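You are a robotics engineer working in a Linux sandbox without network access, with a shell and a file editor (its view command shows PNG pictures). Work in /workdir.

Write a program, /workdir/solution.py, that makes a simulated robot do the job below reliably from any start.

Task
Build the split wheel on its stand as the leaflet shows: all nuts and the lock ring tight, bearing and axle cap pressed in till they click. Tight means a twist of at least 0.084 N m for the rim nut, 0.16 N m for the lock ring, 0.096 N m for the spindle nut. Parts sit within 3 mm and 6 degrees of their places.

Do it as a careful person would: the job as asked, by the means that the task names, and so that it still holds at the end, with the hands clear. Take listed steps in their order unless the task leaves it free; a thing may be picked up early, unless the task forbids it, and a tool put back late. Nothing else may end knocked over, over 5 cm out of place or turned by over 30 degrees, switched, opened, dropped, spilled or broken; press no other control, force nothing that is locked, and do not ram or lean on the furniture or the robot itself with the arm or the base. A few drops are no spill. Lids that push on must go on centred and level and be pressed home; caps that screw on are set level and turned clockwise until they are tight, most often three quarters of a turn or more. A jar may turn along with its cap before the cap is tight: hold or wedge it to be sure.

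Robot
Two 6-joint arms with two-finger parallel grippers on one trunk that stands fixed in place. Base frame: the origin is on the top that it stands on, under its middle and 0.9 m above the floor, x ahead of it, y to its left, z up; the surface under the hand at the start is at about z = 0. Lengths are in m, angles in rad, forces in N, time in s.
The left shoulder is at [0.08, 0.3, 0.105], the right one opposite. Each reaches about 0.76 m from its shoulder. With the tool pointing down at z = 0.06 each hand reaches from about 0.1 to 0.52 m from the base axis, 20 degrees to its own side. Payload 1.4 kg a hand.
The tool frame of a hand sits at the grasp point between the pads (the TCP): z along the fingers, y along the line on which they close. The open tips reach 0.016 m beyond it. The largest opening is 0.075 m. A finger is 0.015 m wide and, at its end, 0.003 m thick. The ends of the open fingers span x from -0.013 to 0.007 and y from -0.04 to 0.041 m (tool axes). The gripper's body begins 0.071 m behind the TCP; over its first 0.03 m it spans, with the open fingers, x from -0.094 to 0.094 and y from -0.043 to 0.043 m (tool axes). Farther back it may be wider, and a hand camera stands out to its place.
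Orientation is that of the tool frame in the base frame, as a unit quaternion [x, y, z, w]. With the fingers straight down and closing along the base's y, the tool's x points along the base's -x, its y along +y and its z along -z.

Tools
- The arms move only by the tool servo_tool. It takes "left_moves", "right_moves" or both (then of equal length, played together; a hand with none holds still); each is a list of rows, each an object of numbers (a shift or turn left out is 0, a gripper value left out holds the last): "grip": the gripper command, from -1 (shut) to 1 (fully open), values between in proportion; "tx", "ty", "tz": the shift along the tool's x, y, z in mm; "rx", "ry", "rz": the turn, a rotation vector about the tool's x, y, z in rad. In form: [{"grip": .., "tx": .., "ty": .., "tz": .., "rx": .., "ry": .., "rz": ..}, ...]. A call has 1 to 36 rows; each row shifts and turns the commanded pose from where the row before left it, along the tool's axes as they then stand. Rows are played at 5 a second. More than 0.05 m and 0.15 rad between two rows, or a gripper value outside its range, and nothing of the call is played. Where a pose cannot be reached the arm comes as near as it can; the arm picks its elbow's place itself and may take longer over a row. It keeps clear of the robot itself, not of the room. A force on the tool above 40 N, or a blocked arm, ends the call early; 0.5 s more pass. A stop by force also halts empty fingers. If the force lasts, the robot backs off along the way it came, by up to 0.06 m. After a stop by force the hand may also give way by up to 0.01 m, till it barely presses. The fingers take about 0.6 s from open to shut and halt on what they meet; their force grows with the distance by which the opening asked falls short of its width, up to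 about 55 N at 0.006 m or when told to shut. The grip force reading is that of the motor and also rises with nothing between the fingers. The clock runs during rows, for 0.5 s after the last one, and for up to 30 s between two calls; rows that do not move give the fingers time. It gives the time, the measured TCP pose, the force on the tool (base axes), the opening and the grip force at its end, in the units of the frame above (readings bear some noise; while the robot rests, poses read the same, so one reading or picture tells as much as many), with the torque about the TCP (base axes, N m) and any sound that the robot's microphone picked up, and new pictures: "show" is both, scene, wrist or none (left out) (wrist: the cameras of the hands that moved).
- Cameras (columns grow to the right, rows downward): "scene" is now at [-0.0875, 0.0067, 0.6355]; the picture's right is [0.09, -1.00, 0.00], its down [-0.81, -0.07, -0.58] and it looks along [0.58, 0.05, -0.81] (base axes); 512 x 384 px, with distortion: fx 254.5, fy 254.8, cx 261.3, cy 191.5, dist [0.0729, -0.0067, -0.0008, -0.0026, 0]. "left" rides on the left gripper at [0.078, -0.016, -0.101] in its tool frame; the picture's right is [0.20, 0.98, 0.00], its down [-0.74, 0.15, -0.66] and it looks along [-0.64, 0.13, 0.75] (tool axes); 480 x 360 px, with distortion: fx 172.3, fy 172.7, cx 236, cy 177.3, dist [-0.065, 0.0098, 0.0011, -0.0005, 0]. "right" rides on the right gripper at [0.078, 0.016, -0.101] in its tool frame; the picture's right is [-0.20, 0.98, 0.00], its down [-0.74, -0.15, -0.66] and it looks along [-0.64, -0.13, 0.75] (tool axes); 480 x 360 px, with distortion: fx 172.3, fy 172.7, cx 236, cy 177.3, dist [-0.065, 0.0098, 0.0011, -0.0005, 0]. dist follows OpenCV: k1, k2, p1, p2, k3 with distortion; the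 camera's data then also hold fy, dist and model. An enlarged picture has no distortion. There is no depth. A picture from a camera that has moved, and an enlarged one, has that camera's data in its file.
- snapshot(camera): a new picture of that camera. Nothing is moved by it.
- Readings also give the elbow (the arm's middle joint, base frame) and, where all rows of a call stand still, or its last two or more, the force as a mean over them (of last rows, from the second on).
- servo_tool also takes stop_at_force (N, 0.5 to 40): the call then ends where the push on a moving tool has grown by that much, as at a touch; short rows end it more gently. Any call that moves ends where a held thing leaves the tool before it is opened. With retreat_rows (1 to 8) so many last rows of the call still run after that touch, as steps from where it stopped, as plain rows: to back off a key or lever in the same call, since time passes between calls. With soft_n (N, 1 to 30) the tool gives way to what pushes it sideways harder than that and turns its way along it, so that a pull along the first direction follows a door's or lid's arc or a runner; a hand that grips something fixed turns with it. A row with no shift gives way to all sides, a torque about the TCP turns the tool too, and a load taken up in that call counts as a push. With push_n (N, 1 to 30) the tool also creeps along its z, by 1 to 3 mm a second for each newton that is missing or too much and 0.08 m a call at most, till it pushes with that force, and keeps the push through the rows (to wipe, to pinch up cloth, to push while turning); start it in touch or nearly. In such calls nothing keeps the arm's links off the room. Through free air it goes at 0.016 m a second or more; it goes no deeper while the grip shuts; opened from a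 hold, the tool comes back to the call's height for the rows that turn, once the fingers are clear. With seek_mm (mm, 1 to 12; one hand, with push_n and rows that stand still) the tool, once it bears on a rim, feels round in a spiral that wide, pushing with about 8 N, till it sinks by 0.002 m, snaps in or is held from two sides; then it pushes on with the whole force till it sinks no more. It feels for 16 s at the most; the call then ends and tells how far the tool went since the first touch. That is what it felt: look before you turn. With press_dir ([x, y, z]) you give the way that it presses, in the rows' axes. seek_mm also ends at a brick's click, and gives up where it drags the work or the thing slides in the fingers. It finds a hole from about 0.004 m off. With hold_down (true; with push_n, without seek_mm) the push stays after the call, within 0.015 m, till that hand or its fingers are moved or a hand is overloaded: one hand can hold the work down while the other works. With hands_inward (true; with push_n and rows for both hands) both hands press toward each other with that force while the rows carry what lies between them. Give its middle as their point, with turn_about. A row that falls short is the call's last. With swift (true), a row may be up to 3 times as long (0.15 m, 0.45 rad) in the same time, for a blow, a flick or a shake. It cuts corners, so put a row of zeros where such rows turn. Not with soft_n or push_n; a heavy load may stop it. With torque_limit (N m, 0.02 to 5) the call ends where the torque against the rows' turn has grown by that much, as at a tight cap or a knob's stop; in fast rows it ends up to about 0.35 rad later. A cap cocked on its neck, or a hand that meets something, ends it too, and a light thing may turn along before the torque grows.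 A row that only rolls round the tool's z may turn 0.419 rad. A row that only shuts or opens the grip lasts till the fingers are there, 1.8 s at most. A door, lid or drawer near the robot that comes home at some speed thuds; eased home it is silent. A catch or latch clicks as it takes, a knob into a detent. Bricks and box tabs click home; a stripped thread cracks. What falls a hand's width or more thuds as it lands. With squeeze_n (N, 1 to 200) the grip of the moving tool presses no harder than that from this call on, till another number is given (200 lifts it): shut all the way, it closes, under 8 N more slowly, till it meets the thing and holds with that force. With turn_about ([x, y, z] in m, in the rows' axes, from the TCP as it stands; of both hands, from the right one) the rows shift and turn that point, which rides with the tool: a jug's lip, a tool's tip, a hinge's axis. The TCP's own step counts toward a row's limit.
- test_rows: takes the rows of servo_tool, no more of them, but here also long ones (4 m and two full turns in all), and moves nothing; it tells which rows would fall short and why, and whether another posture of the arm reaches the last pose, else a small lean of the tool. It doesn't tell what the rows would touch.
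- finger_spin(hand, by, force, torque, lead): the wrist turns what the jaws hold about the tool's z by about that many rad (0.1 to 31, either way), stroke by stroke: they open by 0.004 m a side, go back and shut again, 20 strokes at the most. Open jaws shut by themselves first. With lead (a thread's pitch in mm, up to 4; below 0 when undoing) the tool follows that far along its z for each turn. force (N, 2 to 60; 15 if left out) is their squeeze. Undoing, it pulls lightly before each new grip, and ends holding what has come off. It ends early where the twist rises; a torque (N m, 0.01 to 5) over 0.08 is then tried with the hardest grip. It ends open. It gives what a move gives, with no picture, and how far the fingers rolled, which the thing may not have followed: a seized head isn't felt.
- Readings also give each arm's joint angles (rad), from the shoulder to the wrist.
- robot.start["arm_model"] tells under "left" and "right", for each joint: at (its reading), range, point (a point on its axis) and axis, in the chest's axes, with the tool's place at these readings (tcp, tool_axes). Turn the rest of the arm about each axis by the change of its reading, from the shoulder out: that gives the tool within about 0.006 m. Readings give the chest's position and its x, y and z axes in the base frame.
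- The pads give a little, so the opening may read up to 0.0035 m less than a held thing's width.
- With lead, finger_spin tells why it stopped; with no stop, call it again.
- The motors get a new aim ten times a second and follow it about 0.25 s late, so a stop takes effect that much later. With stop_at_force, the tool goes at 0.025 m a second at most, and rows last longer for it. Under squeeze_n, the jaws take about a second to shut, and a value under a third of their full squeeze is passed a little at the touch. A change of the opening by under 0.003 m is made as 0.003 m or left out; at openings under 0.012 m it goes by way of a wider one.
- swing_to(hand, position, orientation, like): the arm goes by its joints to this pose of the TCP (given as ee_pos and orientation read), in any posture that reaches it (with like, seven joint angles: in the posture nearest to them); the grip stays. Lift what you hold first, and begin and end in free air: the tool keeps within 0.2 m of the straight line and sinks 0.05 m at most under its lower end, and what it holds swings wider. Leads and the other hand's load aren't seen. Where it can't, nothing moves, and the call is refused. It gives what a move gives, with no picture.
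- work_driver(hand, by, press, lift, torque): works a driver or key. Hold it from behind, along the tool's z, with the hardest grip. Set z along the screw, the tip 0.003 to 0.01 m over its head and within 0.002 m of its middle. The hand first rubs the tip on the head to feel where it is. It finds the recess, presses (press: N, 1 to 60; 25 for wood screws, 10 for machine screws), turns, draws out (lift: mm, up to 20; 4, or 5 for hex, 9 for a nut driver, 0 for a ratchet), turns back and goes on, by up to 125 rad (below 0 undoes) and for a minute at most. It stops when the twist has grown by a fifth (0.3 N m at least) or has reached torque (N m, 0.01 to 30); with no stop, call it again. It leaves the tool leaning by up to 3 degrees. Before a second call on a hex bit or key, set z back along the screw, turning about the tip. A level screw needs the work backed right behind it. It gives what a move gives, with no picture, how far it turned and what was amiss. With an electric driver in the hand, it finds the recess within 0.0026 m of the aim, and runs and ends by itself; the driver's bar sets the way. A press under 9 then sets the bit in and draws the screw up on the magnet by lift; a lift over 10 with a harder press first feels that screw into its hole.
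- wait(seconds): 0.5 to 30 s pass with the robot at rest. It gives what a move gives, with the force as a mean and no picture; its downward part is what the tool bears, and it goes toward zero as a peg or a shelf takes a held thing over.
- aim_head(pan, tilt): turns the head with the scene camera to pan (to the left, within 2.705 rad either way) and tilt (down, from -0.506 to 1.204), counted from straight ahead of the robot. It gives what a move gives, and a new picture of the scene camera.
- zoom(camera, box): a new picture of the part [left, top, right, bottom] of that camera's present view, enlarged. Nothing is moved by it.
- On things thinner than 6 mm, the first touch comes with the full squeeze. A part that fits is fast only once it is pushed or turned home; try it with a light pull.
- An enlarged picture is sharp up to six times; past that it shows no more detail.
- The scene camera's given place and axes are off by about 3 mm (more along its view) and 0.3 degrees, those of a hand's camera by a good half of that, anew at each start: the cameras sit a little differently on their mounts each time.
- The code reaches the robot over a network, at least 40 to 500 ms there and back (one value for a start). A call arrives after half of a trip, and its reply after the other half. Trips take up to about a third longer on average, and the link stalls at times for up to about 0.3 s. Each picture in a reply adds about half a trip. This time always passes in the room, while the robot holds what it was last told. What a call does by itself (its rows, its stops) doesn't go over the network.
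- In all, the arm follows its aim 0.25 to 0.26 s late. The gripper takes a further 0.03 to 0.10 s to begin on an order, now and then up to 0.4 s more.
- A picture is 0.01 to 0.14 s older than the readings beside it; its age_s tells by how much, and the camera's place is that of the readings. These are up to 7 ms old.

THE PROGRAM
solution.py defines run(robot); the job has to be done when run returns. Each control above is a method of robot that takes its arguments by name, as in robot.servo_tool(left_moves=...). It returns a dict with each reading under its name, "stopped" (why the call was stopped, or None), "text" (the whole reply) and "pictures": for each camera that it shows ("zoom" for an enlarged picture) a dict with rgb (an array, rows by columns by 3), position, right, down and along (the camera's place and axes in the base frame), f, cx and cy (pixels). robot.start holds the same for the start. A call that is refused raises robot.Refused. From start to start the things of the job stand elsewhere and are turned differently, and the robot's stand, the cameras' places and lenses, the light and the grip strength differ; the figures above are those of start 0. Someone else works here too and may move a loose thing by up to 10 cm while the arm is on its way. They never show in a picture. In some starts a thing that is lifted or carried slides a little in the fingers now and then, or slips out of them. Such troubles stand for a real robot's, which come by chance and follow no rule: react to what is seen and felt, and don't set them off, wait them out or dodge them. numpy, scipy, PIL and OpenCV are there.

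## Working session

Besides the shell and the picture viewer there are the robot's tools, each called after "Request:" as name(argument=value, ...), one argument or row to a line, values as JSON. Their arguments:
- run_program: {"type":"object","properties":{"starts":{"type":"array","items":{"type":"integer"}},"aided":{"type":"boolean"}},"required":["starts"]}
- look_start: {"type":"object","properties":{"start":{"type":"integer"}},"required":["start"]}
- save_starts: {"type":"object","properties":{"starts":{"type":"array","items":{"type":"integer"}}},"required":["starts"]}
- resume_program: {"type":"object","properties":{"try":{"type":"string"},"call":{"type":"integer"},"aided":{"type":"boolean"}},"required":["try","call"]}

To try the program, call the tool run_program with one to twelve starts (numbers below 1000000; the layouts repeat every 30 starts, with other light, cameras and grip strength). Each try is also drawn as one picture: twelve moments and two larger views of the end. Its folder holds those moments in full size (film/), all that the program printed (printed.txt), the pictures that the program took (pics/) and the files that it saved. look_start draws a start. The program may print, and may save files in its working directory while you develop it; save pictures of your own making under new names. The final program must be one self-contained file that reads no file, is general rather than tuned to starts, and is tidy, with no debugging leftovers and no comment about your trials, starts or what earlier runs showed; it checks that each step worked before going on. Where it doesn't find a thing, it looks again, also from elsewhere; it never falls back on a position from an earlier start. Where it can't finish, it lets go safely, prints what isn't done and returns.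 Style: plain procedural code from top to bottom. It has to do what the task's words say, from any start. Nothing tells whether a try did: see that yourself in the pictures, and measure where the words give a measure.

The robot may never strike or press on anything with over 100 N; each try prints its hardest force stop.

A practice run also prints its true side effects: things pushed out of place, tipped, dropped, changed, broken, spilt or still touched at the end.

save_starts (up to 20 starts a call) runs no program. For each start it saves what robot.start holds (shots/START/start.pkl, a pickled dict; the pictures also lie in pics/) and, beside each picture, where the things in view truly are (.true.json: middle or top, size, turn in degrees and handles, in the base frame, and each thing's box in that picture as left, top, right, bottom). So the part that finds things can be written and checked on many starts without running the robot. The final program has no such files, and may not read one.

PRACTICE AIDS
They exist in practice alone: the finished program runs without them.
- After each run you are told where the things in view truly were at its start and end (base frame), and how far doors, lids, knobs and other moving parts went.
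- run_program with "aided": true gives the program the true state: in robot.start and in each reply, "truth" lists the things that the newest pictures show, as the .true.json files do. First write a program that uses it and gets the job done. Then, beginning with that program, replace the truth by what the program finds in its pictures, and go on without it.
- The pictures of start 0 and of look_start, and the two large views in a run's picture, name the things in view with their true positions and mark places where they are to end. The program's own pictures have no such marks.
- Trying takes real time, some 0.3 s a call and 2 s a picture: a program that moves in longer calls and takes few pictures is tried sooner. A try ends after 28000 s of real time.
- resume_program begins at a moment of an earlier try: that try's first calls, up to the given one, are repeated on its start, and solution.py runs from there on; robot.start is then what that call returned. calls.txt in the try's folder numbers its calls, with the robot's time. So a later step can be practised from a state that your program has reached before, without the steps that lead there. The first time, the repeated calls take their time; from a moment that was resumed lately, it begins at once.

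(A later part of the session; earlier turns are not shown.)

```bash
cd /workdir; cat src/a_head.py
```

```text
"""Builds the split wheel on its stand, step by step as the leaflet shows.

The scene camera maps the kit. Each hand then calibrates itself against that map with its own
camera, and every grasp and fitting is aimed by matching models of the parts to a close picture.
Units are m and rad, except in the tables, which say what they use. A pose is a 4 x 4 matrix.
"""
from itertools import product
from types import SimpleNamespace as Thing

import cv2
import numpy as np
from scipy.ndimage import map_coordinates
from scipy.spatial.transform import Rotation

MM = 0.001
DEG = np.pi / 180
UP = np.array([0.0, 0.0, 1.0])
TIP = 16 * MM
PINCH = np.array([0, 0, 13]) * MM
OPENING = 75 * MM
BOARD_SIZE = np.array([217.6, 778, 9]) * MM
BOARD_COLOUR = np.array([95, 122, 138])
LEAFLET_SIZE = np.array([4, 420, 307]) * MM
LEAFLET_LEAN = 12 * DEG


class Setback(Exception):
    """A step did not work out; the message says how."""


TROUBLES = (Setback, ValueError, IndexError, cv2.error)  # the last three: a picture or a plan was of no use


# ---------------------------------------------------------------- the kit and the leaflet's steps

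def ring(inner, outer, height, outer_bevel=0.0, inner_bevel=0.0):
    half = [(inner, inner_bevel), (inner + inner_bevel, 0), (outer - outer_bevel, 0), (outer, outer_bevel)]
    return list(dict.fromkeys(half + [(r, height - z) for r, z in half[::-1]]))


def peg(radius, height, pin):
    return [(0, 0), (radius, 0), (radius, height), (pin, height), (pin, height + 3), (0, height + 3)]


def bolt_circle(radius, count, first):
    angles = (first + np.arange(count) * 360 / count) * DEG
    return [(radius * np.cos(a), radius * np.sin(a)) for a in angles]


STUDS = bolt_circle(50, 4, 45)

# In mm and degrees. profile: the (radius, height) outline that is turned about the part's axis;
# marks: further circles (radius, height, x, y); corners: the radii of the corners of a polygon that
# stands for the outermost wall; period: the turn after which it looks the same; sided: it has an
# upper side; shiny: its walls mirror what it lies on, so only its marks show; peg: what it rests on
# in the kit; colour: as seen beside a board of BOARD_COLOUR.
SHAPES = {
    "hub": dict(profile=[(0, 0), (25, 0), (25, 16.2), (68.8, 16.2), (68.8, 18.3), (61, 18.4), (61, 46),
                         (59.05, 50.4), (17, 50.4), (17, 93.6), (15.8, 95.2), (13.9, 95.2), (13.2, 88),
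                         (9.3, 88), (9.3, 49), (5, 49), (5, 126.2), (4.4, 127.1), (0, 127.1)],
                period=90, sided=True, colour=(208, 217, 209)),
    "tyre": dict(profile=[(61.5, 2), (70, 0), (80, 0.5), (88.4, 4.8), (91.6, 12), (92, 18.5), (91.6, 25),
                          (88.4, 32.2), (80, 36.5), (70, 37), (61.5, 35)], colour=(58, 60, 55)),
    "outer rim": dict(profile=[(17.6, 0), (59, 0), (59, 6), (68.7, 6), (68.7, 9), (23, 9), (23, 19), (17.6, 19)],
                      marks=[(4.55, 9, x, y) for x, y in STUDS], period=90, sided=True, colour=(18, 92, 167)),
    "brake rotor": dict(profile=[(17.6, 0), (54.9, 0), (54.9, 2.7), (23.7, 2.7), (23.7, 9), (17.6, 9)],
                        marks=[(5.7, 2.7, x, y) for x, y in bolt_circle(32.9, 6, 45)],
                        period=60, sided=True, peg="rotor peg", colour=(174, 182, 174)),
    "disc spacer": dict(profile=ring(17.6, 22.5, 8.1, 0.6, 0.6), colour=(212, 91, 82)),
    "axle spacer": dict(profile=ring(5.3, 9, 10, 0.4, 0.8), colour=(13, 95, 47)),
    "spacer tube": dict(profile=ring(5.7, 8, 38, 0.4, 0.6), colour=(95, 65, 16)),
    "axle cap": dict(profile=[(0, 0), (8, 0), (8.5, 0.5), (8.5, 10.9), (5.5, 14.1), (0, 14.1)],
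                     sided=True, colour=(211, 178, 38)),
    "rim nut": dict(profile=ring(4.3, 6.5, 10), corners=[7.5] * 6, period=60, colour=(100, 100, 20)),
    "hub bearing": dict(profile=ring(5.2, 13, 8, 0.8, 0.5), marks=[(10.6, 8, 0, 0), (6.9, 8, 0, 0)],
                        colour=(185, 137, 93)),
    "lock ring": dict(profile=[(18.6, 0), (22.8, 0), (22.8, 9), (17.2, 9), (17.2, 1.8)],
                      corners=[24, 22.8] * 30, period=12, colour=(32, 38, 46)),
    "spindle nut": dict(profile=ring(5.3, 8.5, 9), corners=[9.8] * 6, period=60, colour=(190, 200, 193)),
    "wide washer": dict(profile=ring(5.3, 12.5, 3, 0.4, 0.8), marks=[(12.5, 2.6, 0, 0), (5.3, 2.3, 0, 0)],
                        shiny=True, peg="wide peg", colour=(154, 162, 160)),
    "rim washer": dict(profile=ring(4.3, 8.5, 2.1, 0.5, 0.5), marks=[(8.5, 1.6, 0, 0), (4.3, 1.6, 0, 0)],
                       shiny=True, peg="washer peg", colour=(144, 149, 144)),
    "stud": dict(profile=[(0, 0), (3.9, 0), (3.9, 21.6), (3, 22.9), (0, 22.9)]),
    "rotor peg": dict(profile=peg(24, 10, 17), colour=(180, 182, 165)),
    "wide peg": dict(profile=peg(8, 9, 4.7), colour=(180, 182, 165)),
    "washer peg": dict(profile=peg(5.8, 9, 3.7), colour=(180, 182, 165)),
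}

# Heights in mm over the hub's foot. seat: the part's foot on the finished wheel; gates: where the foot enters
# something tight on its way down; rest: how far over its seat the part lies till it is screwed or pressed home;
# drop: how far over its seat it is let go, where the fingers can't follow it; studs: one goes on each stud;
# pitch and twist (N m): its thread and how hard it is tightened; press: the fingers' opening for pressing it.
STEPS = [
    dict(kind="tyre", seat=18.4, gates=[50.4], drop=13),
    dict(kind="outer rim", seat=50, gates=[95.2, 73.3]),
    dict(kind="rim washer", seat=59, gates=[73.3], drop=5.5, studs=True),
    dict(kind="rim nut", seat=61, gates=[73.3], rest=7.4, studs=True, pitch=1.25, twist=0.26),
    dict(kind="disc spacer", seat=69, gates=[95.2]),
    dict(kind="brake rotor", seat=77, gates=[95.2]),
    dict(kind="lock ring", seat=86, gates=[95.2], rest=3.6, pitch=1, twist=0.4),
    dict(kind="spacer tube", seat=49.5, gates=[127], drop=20),
    dict(kind="hub bearing", seat=88, gates=[127], rest=2, drop=6, press=16),
    dict(kind="axle spacer", seat=96, gates=[127]),
    dict(kind="wide washer", seat=106, gates=[127]),
    dict(kind="spindle nut", seat=109, gates=[127], rest=7.8, pitch=1.25, twist=0.28),
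    dict(kind="axle cap", seat=118, gates=[127], rest=2, press=0),
]

# In mm. tips: how far over the part's foot the fingertips grip; across: its width there;
# aside: the grip's distance from the part's axis; squeeze (N): a limit for what a hard grip might spoil.
GRASPS = {
    "tyre": dict(tips=20, across=30.5, aside=76.7),
    "outer rim": dict(tips=10, across=46),
    "rim washer": dict(tips=-2.5, across=17),
    "rim nut": dict(tips=1.5, across=13),
    "disc spacer": dict(tips=1.2, across=44.6),
    "brake rotor": dict(tips=3.7, across=47.4),
    "lock ring": dict(tips=1.5, across=47.5),
    "spacer tube": dict(tips=30, across=15.8),
    "hub bearing": dict(tips=2, across=25.6),
    "axle spacer": dict(tips=2, across=17.8),
    "wide washer": dict(tips=-2.5, across=25),
    "spindle nut": dict(tips=1.5, across=17),
    "axle cap": dict(tips=2.5, across=17, squeeze=30),
}


# ---------------------------------------------------------------- poses

def pose(position=(0, 0, 0), turn=(0, 0, 0)):
    """A pose from a position and a rotation vector."""
    T = np.eye(4)
    T[:3, :3] = Rotation.from_rotvec(turn).as_matrix()
    T[:3, 3] = position
    return T


def nudged(T, step):
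    """T shifted by step[:3] and turned about its own origin by step[3:], both in the outer axes."""
    out = pose(T[:3, 3] + step[:3], step[3:])
    out[:3, :3] = out[:3, :3] @ T[:3, :3]
    return out


def difference(A, B):
    """The step that nudges B into A."""
    turn = Rotation.from_matrix(A[..., :3, :3] @ np.swapaxes(B[..., :3, :3], -1, -2)).as_rotvec()
    return np.concatenate([A[..., :3, 3] - B[..., :3, 3], turn], -1)


def about_z(angle):
    return pose(turn=(0, 0, angle))


def raised(T, height):
    return pose(height * UP) @ T


def inverse(T):
    return np.linalg.inv(T)


def carried(T, points):
    return points @ np.swapaxes(T[..., :3, :3], -1, -2) + T[..., None, :3, 3]


def length(v):
    return np.linalg.norm(v, axis=-1)


def unit(v):
    return v / (length(v)[..., None] + 1e-12)


def heading(T):
    """The turn about the vertical, read from the y axis, which stays level in parts and in the tool."""
    return np.arctan2(-T[0, 1], T[1, 1])


def lean(T):
    return np.arccos(np.clip(T[2, 2], -1, 1))


def is_askew(T):
    """Whether a part neither stands nor lies flat."""
    return abs(wrapped(lean(T), np.pi / 2)) > 2 * DEG


def wrapped(angle, period=2 * np.pi):
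    return (angle + period / 2) % period - period / 2


def spread(xy=0.0, z=0.0, tilt=0.0, yaw=0.0):
    """The covariance of a pose from its uncertainties in mm and degrees."""
    return np.diag(np.array([xy * MM, xy * MM, z * MM, tilt * DEG, tilt * DEG, yaw * DEG]) ** 2)


def grid_of(xs, ys):
    return np.stack(np.meshgrid(xs, ys, [0.0]), -1).reshape(-1, 3)


# ---------------------------------------------------------------- models of the parts and the fingers

def profile_of(kind):
    return np.array(SHAPES[kind]["profile"], float) * MM


def radius_of(kind):
    return profile_of(kind)[:, 0].max()


def height_of(kind):
    return profile_of(kind)[:, 1].max()


def period_of(kind):
    return SHAPES[kind].get("period", 0) * DEG


def has_flats(kind):
    return len(SHAPES[kind].get("corners", [])) == 6


def middle_of(kind, T):
    return T[:3, 3] + T[:3, 2] * height_of(kind) / 2


def flipped(kind, T):
    return T @ pose(height_of(kind) * UP, (0, np.pi, 0))


def doubt_of(part, xy, z, tilt, yaw):
    """As spread, without a turn that would not show."""
    return spread(xy, z, tilt, yaw * (period_of(part.kind) > 0 or lean(part.pose) > 30 * DEG))


def section_of(kind):
    """The signed distance to the profile, on a grid of 0.25 mm that begins 20 mm under the foot."""
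    shape = SHAPES[kind]
    if "section" not in shape:
        corners = np.array(shape["profile"], float) + [0, 20]
        filled = np.zeros((corners.max(0)[::-1] * 4 + 80).astype(int), np.uint8)
        cv2.fillPoly(filled, [np.rint(corners * 4).astype(np.int32)], 1)
        outside, inside = (cv2.distanceTransform(m, cv2.DIST_L2, 5) for m in (1 - filled, filled))
        shape["section"] = (outside - np.maximum(inside - 1, 0)) * MM / 4
    return shape["section"]


def distance_to(kind, points):
    """How far points in the part's own frame lie outside it."""
    section = section_of(kind)
    cells = np.rint(np.stack([points[..., 2] * 4000 + 80, length(points[..., :2]) * 4000], -1))
    inside = np.clip(cells, 0, np.array(section.shape) - 1).astype(int)
    return section[inside[..., 0], inside[..., 1]] + np.abs(cells - inside).max(-1) / 4000


def surface_points(kind):
    count = int(np.clip(radius_of(kind) / MM * 0.8, 12, 60))
    return np.array([(x, y, z) for r, z in profile_of(kind) for x, y in bolt_circle(r, count, 0)])


def body_points(kind, count):
    """Points spread through the part's material."""
    shape = SHAPES[kind]
    if "body" not in shape:
        points = np.random.default_rng(0).uniform((-1, -1, 0), (1, 1, 1), (12000, 3))
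        points *= [radius_of(kind), radius_of(kind), height_of(kind)]
        shape["body"] = points[distance_to(kind, points) < -0.4 * MM]
    return shape["body"][:count]


def box_about(T, radius, height):
    return carried(T, np.array([(x, y, z) for x, y in bolt_circle(radius, 8, 0) for z in (0, height)]))


def solids_of(parts):
    """The (kind, pose) pairs that make up the parts."""
    hubs = [part.pose for part in parts if part.kind == "hub"]
    studs = [("stud", hub @ pose(np.array([x, y, 50.4]) * MM)) for hub in hubs for x, y in STUDS]
    return [(part.kind, part.pose) for part in parts] + studs


def outline(kind, eye, spacing):
    """Points and tangents of the edges and silhouettes that face the eye, all in the part's frame."""
    shape, profile = SHAPES[kind], profile_of(kind)
    sides = np.roll(profile, -1, 0) - profile
    normals = unit(np.c_[sides[:, 1], -sides[:, 0]])
    points, tangents = [], []

    def add_circle(radius, centre, faces=None):
        angles = np.linspace(0, 2 * np.pi, int(np.clip(2 * np.pi * radius / spacing, 16, 160)), endpoint=False)
        out = np.c_[np.cos(angles), np.sin(angles), 0 * angles]
        on = out * radius + centre
        keep = np.ones(len(on), bool)
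        if faces is not None:
            a, b = (((eye - on) * (out * n[0] + UP * n[1])).sum(1) > 0 for n in faces)
            keep = (a != b) | (a & b & (faces[0] @ faces[1] < 0.5))
        points.append(on[keep])
        tangents.append(np.cross(UP, out)[keep])

    def add_line(a, b):
        count = int(np.clip(length(b - a) / spacing, 2, 20))
        points.append(np.linspace(a, b, count + 2)[1:-1])
        tangents.append(np.tile(unit(b - a), (count, 1)))

    for i, (r, z) in enumerate([] if "shiny" in shape else profile):
        before, after = normals[i - 1], normals[i]
        if r == 0 or before[0] * after[1] <= before[1] * after[0]:
            continue
        if "corners" in shape and r == profile[:, 0].max():
            radii = np.array(shape["corners"]) * MM
            corners = np.c_[radii[:, None] * bolt_circle(1, len(radii), 0), np.full(len(radii), z)]
            ends = np.roll(corners, -1, 0)
            facing = ((eye - corners) * np.cross(ends - corners, UP)).sum(1) > 0
            for k in range(len(radii)):
                if facing[k] or (eye[2] - z) * (2 * (z > 0) - 1) > 0:
                    add_line(corners[k], ends[k])
                if z == 0 and facing[k] != facing[k - 1] and radii[k] == radii.max():
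                    add_line(corners[k], corners[k] + UP * sides[i, 1])
            continue
        add_circle(r, UP * z, (before, after))
        if after[0] > 0.9999 and sides[i, 1] > 3 * MM and length(eye[:2]) > r:
            for side in (1, -1):
                angle = np.arctan2(eye[1], eye[0]) + side * np.arccos(r / length(eye[:2]))
                foot = np.array([r * np.cos(angle), r * np.sin(angle), z])
                add_line(foot, foot + UP * sides[i, 1])
    for r, z, x, y in shape.get("marks", []):
        add_circle(r * MM, np.array([x, y, z]) * MM)
    return np.vstack(points), np.vstack(tangents)


def finger_back(z):
    """The tool x of a finger's sloping edge at the tool z."""
    return np.interp(z, np.array([-60, -40, -20, 0, 16]) * MM, np.array([-94, -62, -41, -20, -5]) * MM)


def finger_thickness(z):
    return np.interp(z, np.array([-60, -20, 16]) * MM, np.array([27, 10, 3]) * MM)


def finger_ends(width):
    return np.array([(x * MM, side * (width / 2 + 1.5 * MM), TIP) for x in (7, -5) for side in (1, -1)])


def hand_points(width):
    """Points on the fingers and the palm, in the tool frame."""
    points = [(x, y, -64 * MM) for x in np.arange(-94, 15, 9) * MM for y in np.arange(-45, 46, 9) * MM]
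    for z in np.array([16, 12, 8, 3, -3, -10, -18, -26, -34, -42, -51, -60]) * MM:
        for x in np.linspace(finger_back(z), 7 * MM, int((7 * MM - finger_back(z)) / (7 * MM)) + 2):
            points += [(x, side * (width / 2 + t), z) for side in (1, -1) for t in (0, finger_thickness(z))]
    return np.array(points)


def in_fingers(points, width):
    """Which points of the tool frame lie in the fingers or the gripper's body, with a little to spare."""
    x, y, z = points[..., 0], np.abs(points[..., 1]) - width / 2, points[..., 2]
    return ((z < TIP + MM) & (x < 8 * MM) & (x > finger_back(z) - MM)
            & ((y > -0.5 * MM) | (z < -58 * MM)) & (y < finger_thickness(z) + 1.5 * MM))


def hidden(points, viewer, solids):
    """Which points the solids or the viewer's fingers hide from its camera."""
    eye = (viewer.pose @ viewer.mount)[:3, 3]
    rays, reach = unit(eye - points), length(eye - points)
    out = np.zeros(len(points), bool)
    if viewer.width is not None:
        steps = np.arange(70, 160, 1.5) * MM
        along = carried(inverse(viewer.pose), eye - steps[:, None] * rays[:, None])
        out = (in_fingers(along, viewer.width) & (steps < reach[:, None] + MM)).any(1)
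    for kind, T in solids:
        size = np.hypot(radius_of(kind), height_of(kind) / 2)
        start, way = carried(inverse(T), points), rays @ T[:3, :3]
        to_middle = UP * height_of(kind) / 2 - start
        nearest = np.clip((to_middle * way).sum(1), 0, reach)
        near = ~out & (length(to_middle - nearest[:, None] * way) < size)
        if near.any():
            steps = np.cumsum(np.minimum(0.3 * 1.15 ** np.arange(100), 2.5)) * MM
            lengths = np.maximum(nearest[near] - size, 0)[:, None] + steps[steps < 2 * size]
            out[near] = (distance_to(kind, start[near, None] + lengths[..., None] * way[near, None]) < -0.2 * MM).any(1)
    return out
```

```bash
cd /workdir; cat src/b_vision.py src/c_arm.py
```

```text
# ---------------------------------------------------------------- pictures

def camera_pose(picture):
    T = pose(picture["position"])
    T[:3, :3] = Rotation.from_matrix(np.c_[picture["right"], picture["down"], picture["along"]]).as_matrix()
    return T


def view_of(picture, camera):
    """A picture without distortion, ready for matching, as taken from the given camera pose."""
    tones = cv2.GaussianBlur(picture["rgb"].astype(np.float32), (0, 0), 0.8)
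    tones += 10
    return Thing(pose=camera, f=picture["f"], centre=np.array([picture["cx"], picture["cy"]]), rgb=picture["rgb"],
                 tones=np.sqrt(tones, out=tones), edges=None)


def project(view, points):
    seen = carried(inverse(view.pose), points)
    return view.centre + view.f * seen[..., :2] / np.maximum(seen[..., 2:], 1e-3)


def in_view(view, points, margin=4):
    pixels = project(view, points)
    return ((pixels > margin) & (pixels < np.array(view.rgb.shape[1::-1]) - 1 - margin)).all(-1)


def cropped(view, points):
    """The part of the view that holds the points."""
    pixels, size = project(view, points), np.array(view.rgb.shape[1::-1])
    low = np.clip(pixels.min(0) - 8, 0, size - 16).astype(int)
    high = np.clip(pixels.max(0) + 8, low + 16, size).astype(int)
    window = np.s_[low[1]:high[1], low[0]:high[0]]
    return Thing(pose=view.pose, f=view.f, centre=view.centre - low, rgb=view.rgb[window], tones=view.tones[window],
                 edges=edges_of(view)[(slice(None),) + window])


def zoom_box(lens, camera, points, least):
    """The box of the plain picture that holds the points, at least so many pixels wide."""
    seen = carried(inverse(camera), points)
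    xy = np.clip(seen[:, :2] / np.maximum(seen[:, 2:], 1e-3), -1.6, 1.6)
    r2 = (xy ** 2).sum(1, keepdims=True)
    pixels = [lens["cx"], lens["cy"]] + lens["f"] * xy * (1 + lens["dist"][0] * r2 + lens["dist"][1] * r2 ** 2)
    size = np.array(lens["rgb"].shape[1::-1])
    low, high = np.clip(pixels.min(0), 0, size), np.clip(pixels.max(0), 0, size)
    half = size * np.clip(((high - low) / size).max(), least / size[0], 0.8) / 2
    middle = np.clip((low + high) / 2, half, size - half)
    return [int(v) for v in np.r_[middle - half, middle + half]]


def pixel_index(pixels, shape):
    return tuple(np.clip(pixels[..., k] + 0.5, 0, shape[-1 - k] - 1).astype(int) for k in (1, 0))


def edge_maps(tones):
    gx, gy = cv2.Sobel(tones, -1, 1, 0) / 8, cv2.Sobel(tones, -1, 0, 1) / 8
    xx, xy, yy = (np.einsum("vuc,vuc->vu", a, b) for a, b in ((gx, gx), (gx, gy), (gy, gy)))
    strength, direction = np.sqrt(xx + yy), np.arctan2(2 * xy, xx - yy)
    crest = np.clip(2.5 * (strength / (cv2.GaussianBlur(strength, (0, 0), 2.5) + 0.01) - 0.8), 0, 1)
    weight = 255 * crest * (xx + yy) / (xx + yy + 0.2 ** 2)
    return np.array([np.uint8(weight * np.exp(4 * (np.cos(direction - k * np.pi / 4) - 1)) + 0.5) for k in range(8)])


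def edges_of(view):
    """Edge strength from 0 to 255 for each of eight directions; worked out in strips, to spare memory."""
    if view.edges is None:
        strips = []
        for left in range(0, view.rgb.shape[1], 480):
            overlap = min(left, 12)
            strips.append(edge_maps(view.tones[:, left - overlap:left + 492])[..., overlap:overlap + 480])
        view.edges = np.concatenate(strips, 2)
    return view.edges


def blurred_edges(view, blur):
    return np.array([cv2.GaussianBlur(m, (0, 0), blur) for m in edges_of(view)])


def edge_pixels(view, points, tangents):
    """The pixels of points on edges, and the edges' normals there."""
    pixels = project(view, points)
    along = unit(project(view, points + 0.1 * MM * tangents) - pixels)
    return pixels, along[..., ::-1] * [1, -1]


def direction_bins(normals):
    return np.rint(np.arctan2(normals[..., 1], normals[..., 0]) / (np.pi / 8)).astype(int) % 8


def edge_support(maps, pixels, normals):
    """The mean edge strength, from 0 to 1, under rows of pixels, each in its direction."""
    return maps[(direction_bins(normals),) + pixel_index(pixels, maps.shape)].mean(-1) / 255


def nearest_edges(view, pixels, normals, reach):
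    """How far along each normal the picture's edge lies, and whether there is one."""
    steps = np.arange(-reach - 1, reach + 1.1, 0.5)
    line = pixels[:, None] + steps[:, None] * normals[:, None]
    tones = np.stack([map_coordinates(view.tones[..., c], [line[..., 1], line[..., 0]], order=1, mode="nearest")
                      for c in range(view.tones.shape[2])], -1)
    slope = length(tones[:, 2:] - tones[:, :-2])
    peaks = (slope[:, 1:-1] >= slope[:, :-2]) & (slope[:, 1:-1] > slope[:, 2:])
    best = np.argmax(peaks * slope[:, 1:-1] * np.exp(-(steps[2:-2] / reach) ** 2), 1) + 1
    a, b, c = (slope[np.arange(len(best)), best + k] for k in (-1, 0, 1))
    return steps[best + 1] + 0.25 * (a - c) / np.minimum(a - 2 * b + c, -1e-6), peaks.any(1) & (b > 0.12)


# ---------------------------------------------------------------- laying models on a picture

def fit_of(kind, T, doubt, free=False):
    """A pose to be fitted, with the covariance of what is expected. A free one is searched for by itself."""
    return Thing(kind=kind, pose=T, expected=T, doubt=doubt, left=doubt, free=free, match=0.0)


def viewer_at(T, doubt, arm=None):
    """The fit of what carries the camera: an arm's tool, with its fingers and load, or the camera alone."""
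    viewer = fit_of(None, T, doubt)
    viewer.mount, viewer.width = (arm.mount, arm.width) if arm else (np.eye(4), None)
    viewer.load = [(arm.held.kind, arm.grip)] if arm and arm.held else []
    return viewer


def trace_edges(view, viewer, fits, others):
    """Gives each fit the points and tangents, in its own frame, of those of its edges that the view shows."""
    view.pose = viewer.pose @ viewer.mount
    eye = view.pose[:3, 3]
    solids = solids_of(fits + others) + [(kind, viewer.pose @ grip) for kind, grip in viewer.load]
    for fit in fits:
        points, tangents = [], []
        for kind, T in solids_of([fit]):
            on, along = outline(kind, carried(inverse(T), eye[None])[0], 4 * length(T[:3, 3] - eye) / view.f)
            points.append(carried(T, on))
            tangents.append(along @ T[:3, :3].T)
        points, tangents = np.vstack(points), np.vstack(tangents)
        keep = in_view(view, points)
        if keep.any():
            keep[keep] = ~hidden(points[keep], viewer, solids)
        fit.points, fit.tangents = carried(inverse(fit.pose), points[keep]), tangents[keep] @ fit.pose[:3, :3]
        fit.count, fit.shown = keep.sum(), keep.mean()


def edges_in_place(fits):
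    return (np.vstack([np.zeros((0, 3))] + [carried(fit.pose, fit.points) for fit in fits]),
            np.vstack([np.zeros((0, 3))] + [fit.tangents @ fit.pose[:3, :3].T for fit in fits]))


def pixel_motion(view, points, centre):
    """How the pixels of the points move with a step about the centre: an array of n x 2 x 6."""
    seen = carried(inverse(view.pose), points)
    axes = view.pose[:3, :3].T
    shift = view.f / seen[:, 2, None, None] * (axes[:2] - (seen[:, :2] / seen[:, 2:])[..., None] * axes[2])
    return np.concatenate([shift, np.cross((points - centre)[:, None], shift)], -1)


def root_of(covariance):
    values, vectors = np.linalg.eigh(covariance)
    return vectors[:, values > 1e-12] * np.sqrt(values[values > 1e-12])


def search_step(view, fits, moved):
    """The step of the moved fit that best lays the fits' edges on the picture, by a random search that narrows."""
    points, tangents = edges_in_place(fits)
    root, rng = root_of(moved.doubt), np.random.default_rng(len(points))
    if len(points) < 12 or root.size == 0:
        return np.zeros(6)
    chosen = rng.permutation(len(points))[:350]
    pixels, normals = edge_pixels(view, points[chosen], tangents[chosen])
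    motion = np.float32(pixel_motion(view, points[chosen], moved.pose[:3, 3]) @ root)
    effect = np.einsum("nai,naj->ij", motion, motion) / len(motion)
    mean, scatter, bins = np.zeros(len(effect)), np.eye(len(effect)), direction_bins(normals)
    for attempt in range(16):
        blur = np.sqrt(np.trace(effect @ scatter))
        if blur < 0.8:
            break
        shrink = int(np.clip(blur / 6, 1, min(view.rgb.shape[:2]) / 8))
        maps = [cv2.resize(m, None, fx=1 / shrink, fy=1 / shrink, interpolation=cv2.INTER_AREA) for m in edges_of(view)]
        maps = np.array([cv2.GaussianBlur(np.float32(m), (0, 0), max(0.2 * blur / shrink, 0.6)) for m in maps])
        tries = np.float32(rng.multivariate_normal(mean, scatter, 1200 if attempt else 5000))
        u, v = (np.clip((pixels[:, k] + 0.5 + tries @ motion[:, k].T) / shrink, 0, maps.shape[2 - k] - 1).astype(int)
                for k in (0, 1))
        score = np.log(maps[bins, v, u].mean(1) + 0.025) - 0.006 * (tries ** 2).sum(1)
        elite = tries[np.argsort(-score)[:45]]
        mean, scatter = elite.mean(0), 0.2 * scatter + 0.9 * np.atleast_2d(np.cov(elite.T))
    return root @ mean


def search_turn(view, fit):
    """The turn about the fit's own axis that best lays its holes, studs and corners on the picture."""
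    doubt = np.sqrt(fit.pose[:3, 2] @ fit.doubt[3:, 3:] @ fit.pose[:3, 2])
    telling = np.abs((unit(np.cross(UP, fit.points)) * fit.tangents).sum(1)) < 0.999
    if telling.sum() < 8 or doubt < 1.2 * DEG:
        return 0.0
    angles = np.linspace(-1, 1, 91) * min(3 * doubt, period_of(fit.kind) / 2)
    turned = np.array([fit.pose @ about_z(angle) for angle in angles])
    edges = edge_pixels(view, carried(turned, fit.points[telling]),
                        fit.tangents[telling] @ np.swapaxes(turned[:, :3, :3], 1, 2))
    return angles[np.argmax(edge_support(blurred_edges(view, 1.2), *edges) * np.exp(-0.02 * (angles / doubt) ** 2))]


def refine(view, viewer, fits, reaches):
    """Draws the viewer and the fits to the nearest edges, looking so many pixels far in each round.

    Leaves in each its pose and remaining covariance, and in each fit the share of its edges that matched.
    """
    fits = [fit for fit in fits if len(fit.points)]
    movers = [viewer] + fits
    roots = [root_of(m.doubt) for m in movers]
    ends = np.cumsum([0] + [root.shape[1] for root in roots])
    columns = [slice(a, b) for a, b in zip(ends, ends[1:])]
    owner = np.repeat(np.arange(1, len(movers)), [len(fit.points) for fit in fits])
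    for reach in reaches if fits else ():
        points, tangents = edges_in_place(fits)
        pixels, normals = edge_pixels(view, points, tangents)
        offsets, found = nearest_edges(view, pixels, normals, reach)
        found &= in_view(view, points, 2)
        rows, pull = np.zeros((len(points), ends[-1])), np.zeros(ends[-1])
        for k, (m, root, column) in enumerate(zip(movers, roots, columns)):
            own, sign = (owner > 0, -1) if m is viewer else (owner == k, 1)
            motion = pixel_motion(view, points[own], m.pose[:3, 3])
            rows[own, column] = sign * np.einsum("na,nai->ni", normals[own], motion) @ root
            pull[column] = np.linalg.lstsq(root, difference(m.expected, m.pose), rcond=None)[0]
        change = np.zeros(ends[-1])
        for scale in reach / np.array([1.5, 2.5, 3.0]):
            weights = found / (1 + ((offsets - rows @ change) / scale) ** 2) ** 2 / 1.5 ** 2
            remaining = np.linalg.inv(rows.T @ (rows * weights[:, None]) + np.eye(ends[-1]))
            change = remaining @ (rows.T @ (weights * offsets) + pull)
        for m, root, column in zip(movers, roots, columns):
            m.pose, m.left = nudged(m.pose, root @ change[column]), root @ remaining[column, column] @ root.T
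        matched = found & (np.abs(offsets - rows @ change) < 1.0)
        for k, fit in enumerate(fits, 1):
            fit.match = matched[owner == k].mean()
        view.pose = viewer.pose @ viewer.mount


def lay_on(view, viewer, fits, others):
    """Fits the viewer and the fits to the view, coarsely and then finely. The others only hide things."""
    trace_edges(view, viewer, fits, others)
    free, landmarks = [fit for fit in fits if fit.free], [fit for fit in fits if not fit.free]
    enough = sum(fit.count for fit in landmarks) > 150
    viewer.pose = nudged(viewer.pose, -search_step(view, landmarks if enough else fits, viewer))
    view.pose = viewer.pose @ viewer.mount
    for fit in free:
        fit.pose = nudged(fit.pose, search_step(view, [fit], fit))
    trace_edges(view, viewer, fits, others)
    refine(view, viewer, fits, (4, 3))
    for fit in free:
        fit.pose = fit.pose @ about_z(search_turn(view, fit))
    trace_edges(view, viewer, fits, others)
    refine(view, viewer, fits, (2.5, 2, 2))


# ---------------------------------------------------------------- the arm and its calibration

JOINTS = [0, 1, 3, 4, 5, 6]
ELBOW_BEND = 30 * DEG  # the least that keeps the arm short of its full stretch
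STIFFNESS = np.array([80, 80, 80, 20, 10, 10])  # of each joint, in N m/rad


def ask(world, control, **arguments):
    """Calls a control of the robot, and counts the clicks that it hears."""
    try:
        reply = getattr(world.robot, control)(**arguments)
    except world.robot.Refused as refusal:
        raise Setback(f"the robot refused: {refusal}") from refusal
    heard = reply["text"].partition("heard")[2]
    world.clicks += "snap" in heard or "click" in heard
    return reply


def turned_about(point, turns, shifts=0.0):
    """The motions of turning about a point by rows of rotation vectors, and then shifting."""
    T = np.tile(np.eye(4), (len(turns), 1, 1))
    T[:, :3, :3] = Rotation.from_rotvec(np.array(turns)).as_matrix()
    T[:, :3, 3] = point - T[:, :3, :3] @ point + shifts
    return T


def links(arm, q, errors=None):
    """For rows of joint angles: the motion of each link from the model's posture, and the tool's pose.

    The errors hold a small step for each joint and the tool, and how far three joints sag under their lever.
    """
    q = np.atleast_2d(q)
    T, chain = np.eye(4), []
    if errors is not None:
        errors = np.broadcast_to(errors, (len(q), 45))
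        ideal, q = links(arm, q)[0], q.copy()
        wrist = carried(ideal[4], arm.points[5:])[:, 0]
        for k in (1, 2, 3):
            lever = wrist - carried(ideal[k], arm.points[k:k + 1])[:, 0]
            q[:, k] += errors[:, 41 + k] * (length(lever[:, :2]) - 0.25 * (k < 3)) / 0.25
    for k, point in enumerate([*arm.points, arm.home[:3, 3]]):
        if errors is not None:
            T = T @ turned_about(point, errors[:, 6 * k + 3:6 * k + 6], errors[:, 6 * k:6 * k + 3])
        if k < 6:
            T = T @ turned_about(point, (q[:, k, None] - arm.rest[k]) * arm.axes[k])
            chain.append(T)
    return chain, T @ arm.home


def joint_effects(arm, chain, tool):
    """How each joint nudges the tool, for rows of postures."""
    axes = np.stack([T[:, :3, :3] @ axis for T, axis in zip(chain, arm.axes)], 1)
    points = np.stack([carried(T, point[None])[:, 0] for T, point in zip(chain, arm.points)], 1)
    return np.concatenate([np.cross(axes, tool[:, None, :3, 3] - points), axes], 2)


def joint_steps(arm, chain, tool, steps):
    """The turns of the joints that nudge the tool by the steps, for rows of postures."""
    J = joint_effects(arm, chain, tool)
    return np.linalg.solve(J @ np.swapaxes(J, 1, 2) + 1e-5 * np.eye(6), J @ steps[..., None])[..., 0]


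def joints_for(arm, targets):
    """Joint readings that truly bring the tool to each target, and how far they stay from their limits."""
    targets = np.reshape(targets, (-1, 4, 4))
    wrist = carried(targets, carried(inverse(arm.home), arm.points[5:]))[:, 0] - arm.points[0]
    bearing = np.arctan2(wrist[:, 1], wrist[:, 0])
    q = np.tile([0, 0.6, 1.2, 1.2, np.pi / 2, 0], (len(targets), 1))
    q[:, 0] = bearing * np.sign(arm.axes[0, 2])
    q[:, 5] = wrapped(np.arctan2(-targets[:, 0, 1], targets[:, 1, 1]) - bearing) * np.sign(arm.axes[5, 2])
    for _ in range(9):
        chain, tool = links(arm, q, arm.errors)
        miss = difference(targets, tool)
        if np.abs(miss).max() < 2e-5:
            break
        step = joint_steps(arm, chain, tool, miss)
        q += step / np.maximum(1, np.abs(step).max(1, keepdims=True) / 0.4)
    room = np.minimum(q - arm.limits[:, 0], arm.limits[:, 1] - q).min(1)
    return q, np.where(np.abs(miss).max(1) < 0.5 * MM, room, -1.0)


def note_readings(arm, reply):
    arm.reading = pose(reply[arm.name + "_ee_pos"], Rotation.from_quat(reply[arm.name + "_orientation"]).as_rotvec())
    arm.q = np.array(reply[arm.name + "_joint angles"])[JOINTS]
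    arm.width = reply[arm.name + "_grip_width"]
    arm.twist = reply[arm.name + "_torque"][2]


def make_arm(start, name):
    """An arm's model and state.

    aim: the commanded pose; lead: by how much the joints' commands must lead them; errors and doubt: the
    calibration and its covariance; play: what the last look showed beyond it; grip: the held part's pose
    in the tool frame; anchor: the same when the part last moved in the fingers; girth: how much more
    room than expected the robot wants round its upper arm; ways_back: the end of its last route, backward.
    """
    model, chest = start["arm_model"][name], pose(start["chest position"])
    chest[:3, :3] = np.array(start["chest axes"]).T
    home = pose(model["tcp"], Rotation.from_matrix(np.array(model["tool_axes"]).T).as_rotvec())
    arm = Thing(name=name, home=chest @ home, rest=np.array(model["at"])[JOINTS],
                limits=np.array(model["range"])[JOINTS], lens=start["pictures"][name],
                axes=unit(np.array(model["axis"])[JOINTS] @ chest[:3, :3].T),
                points=carried(chest, np.array(model["point"])[JOINTS]),
                parked=False, calibrated=False, mount_known=False, gain=1.0, girth=0.0, ways_back=[],
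                errors=np.zeros(45), play=np.zeros(6), lead=np.zeros(6), held=None, grip=None, anchor=None)
    arm.limits[2, 0] = ELBOW_BEND
    note_readings(arm, start)
    arm.aim, arm.mount = arm.reading, inverse(arm.reading) @ camera_pose(arm.lens)
    arm.doubt = np.zeros((45, 45))
    for k in range(7):
        block = spread(7, 5, 0.7, 0.7) if k == 0 else spread(1, 1, 0.25, 0.25)
        if k < 6:
            block[3:, 3:] += np.outer(arm.axes[k], arm.axes[k]) * (1.8 * DEG) ** 2
        arm.doubt[6 * k:6 * k + 6, 6 * k:6 * k + 6] = block
    arm.doubt[42:, 42:] = np.eye(3) * (0.6 * DEG) ** 2
    arm.first_doubt = arm.doubt
    return arm


def modelled_tool(arm):
    return links(arm, arm.q, arm.errors)[1][0] @ inverse(links(arm, arm.q)[1][0]) @ arm.reading


def tool_pose(arm):
    """Where the tool truly is."""
    return nudged(modelled_tool(arm), arm.play)


def held_pose(arm):
    return tool_pose(arm) @ arm.grip


def error_effects(arm, q):
    tools = links(arm, np.tile(q, (46, 1)), arm.errors + 1e-5 * np.eye(46, 45))[1]
    return difference(tools[:45], tools[45]).T / 1e-5


def tool_doubt(arm, q, slack=0.0):
    """The covariance of the modelled tool pose in a posture, with a share of the first doubt added."""
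    effects = error_effects(arm, q)
    return effects @ (arm.doubt + slack * arm.first_doubt) @ effects.T + spread(0.6, 0.5, 0.15, 0.15)


def learn_tool(arm, seen, slack):
    """Takes in a fit of the tool that began from modelled_tool and tool_doubt with that slack."""
    arm.doubt = arm.doubt + slack * arm.first_doubt
    gain = arm.doubt @ error_effects(arm, arm.q).T @ np.linalg.inv(seen.doubt)
    arm.errors = arm.errors + gain @ difference(seen.pose, seen.expected)
    arm.doubt = arm.doubt - gain @ (seen.doubt - seen.left) @ gain.T
    arm.play = difference(seen.pose, modelled_tool(arm))
```

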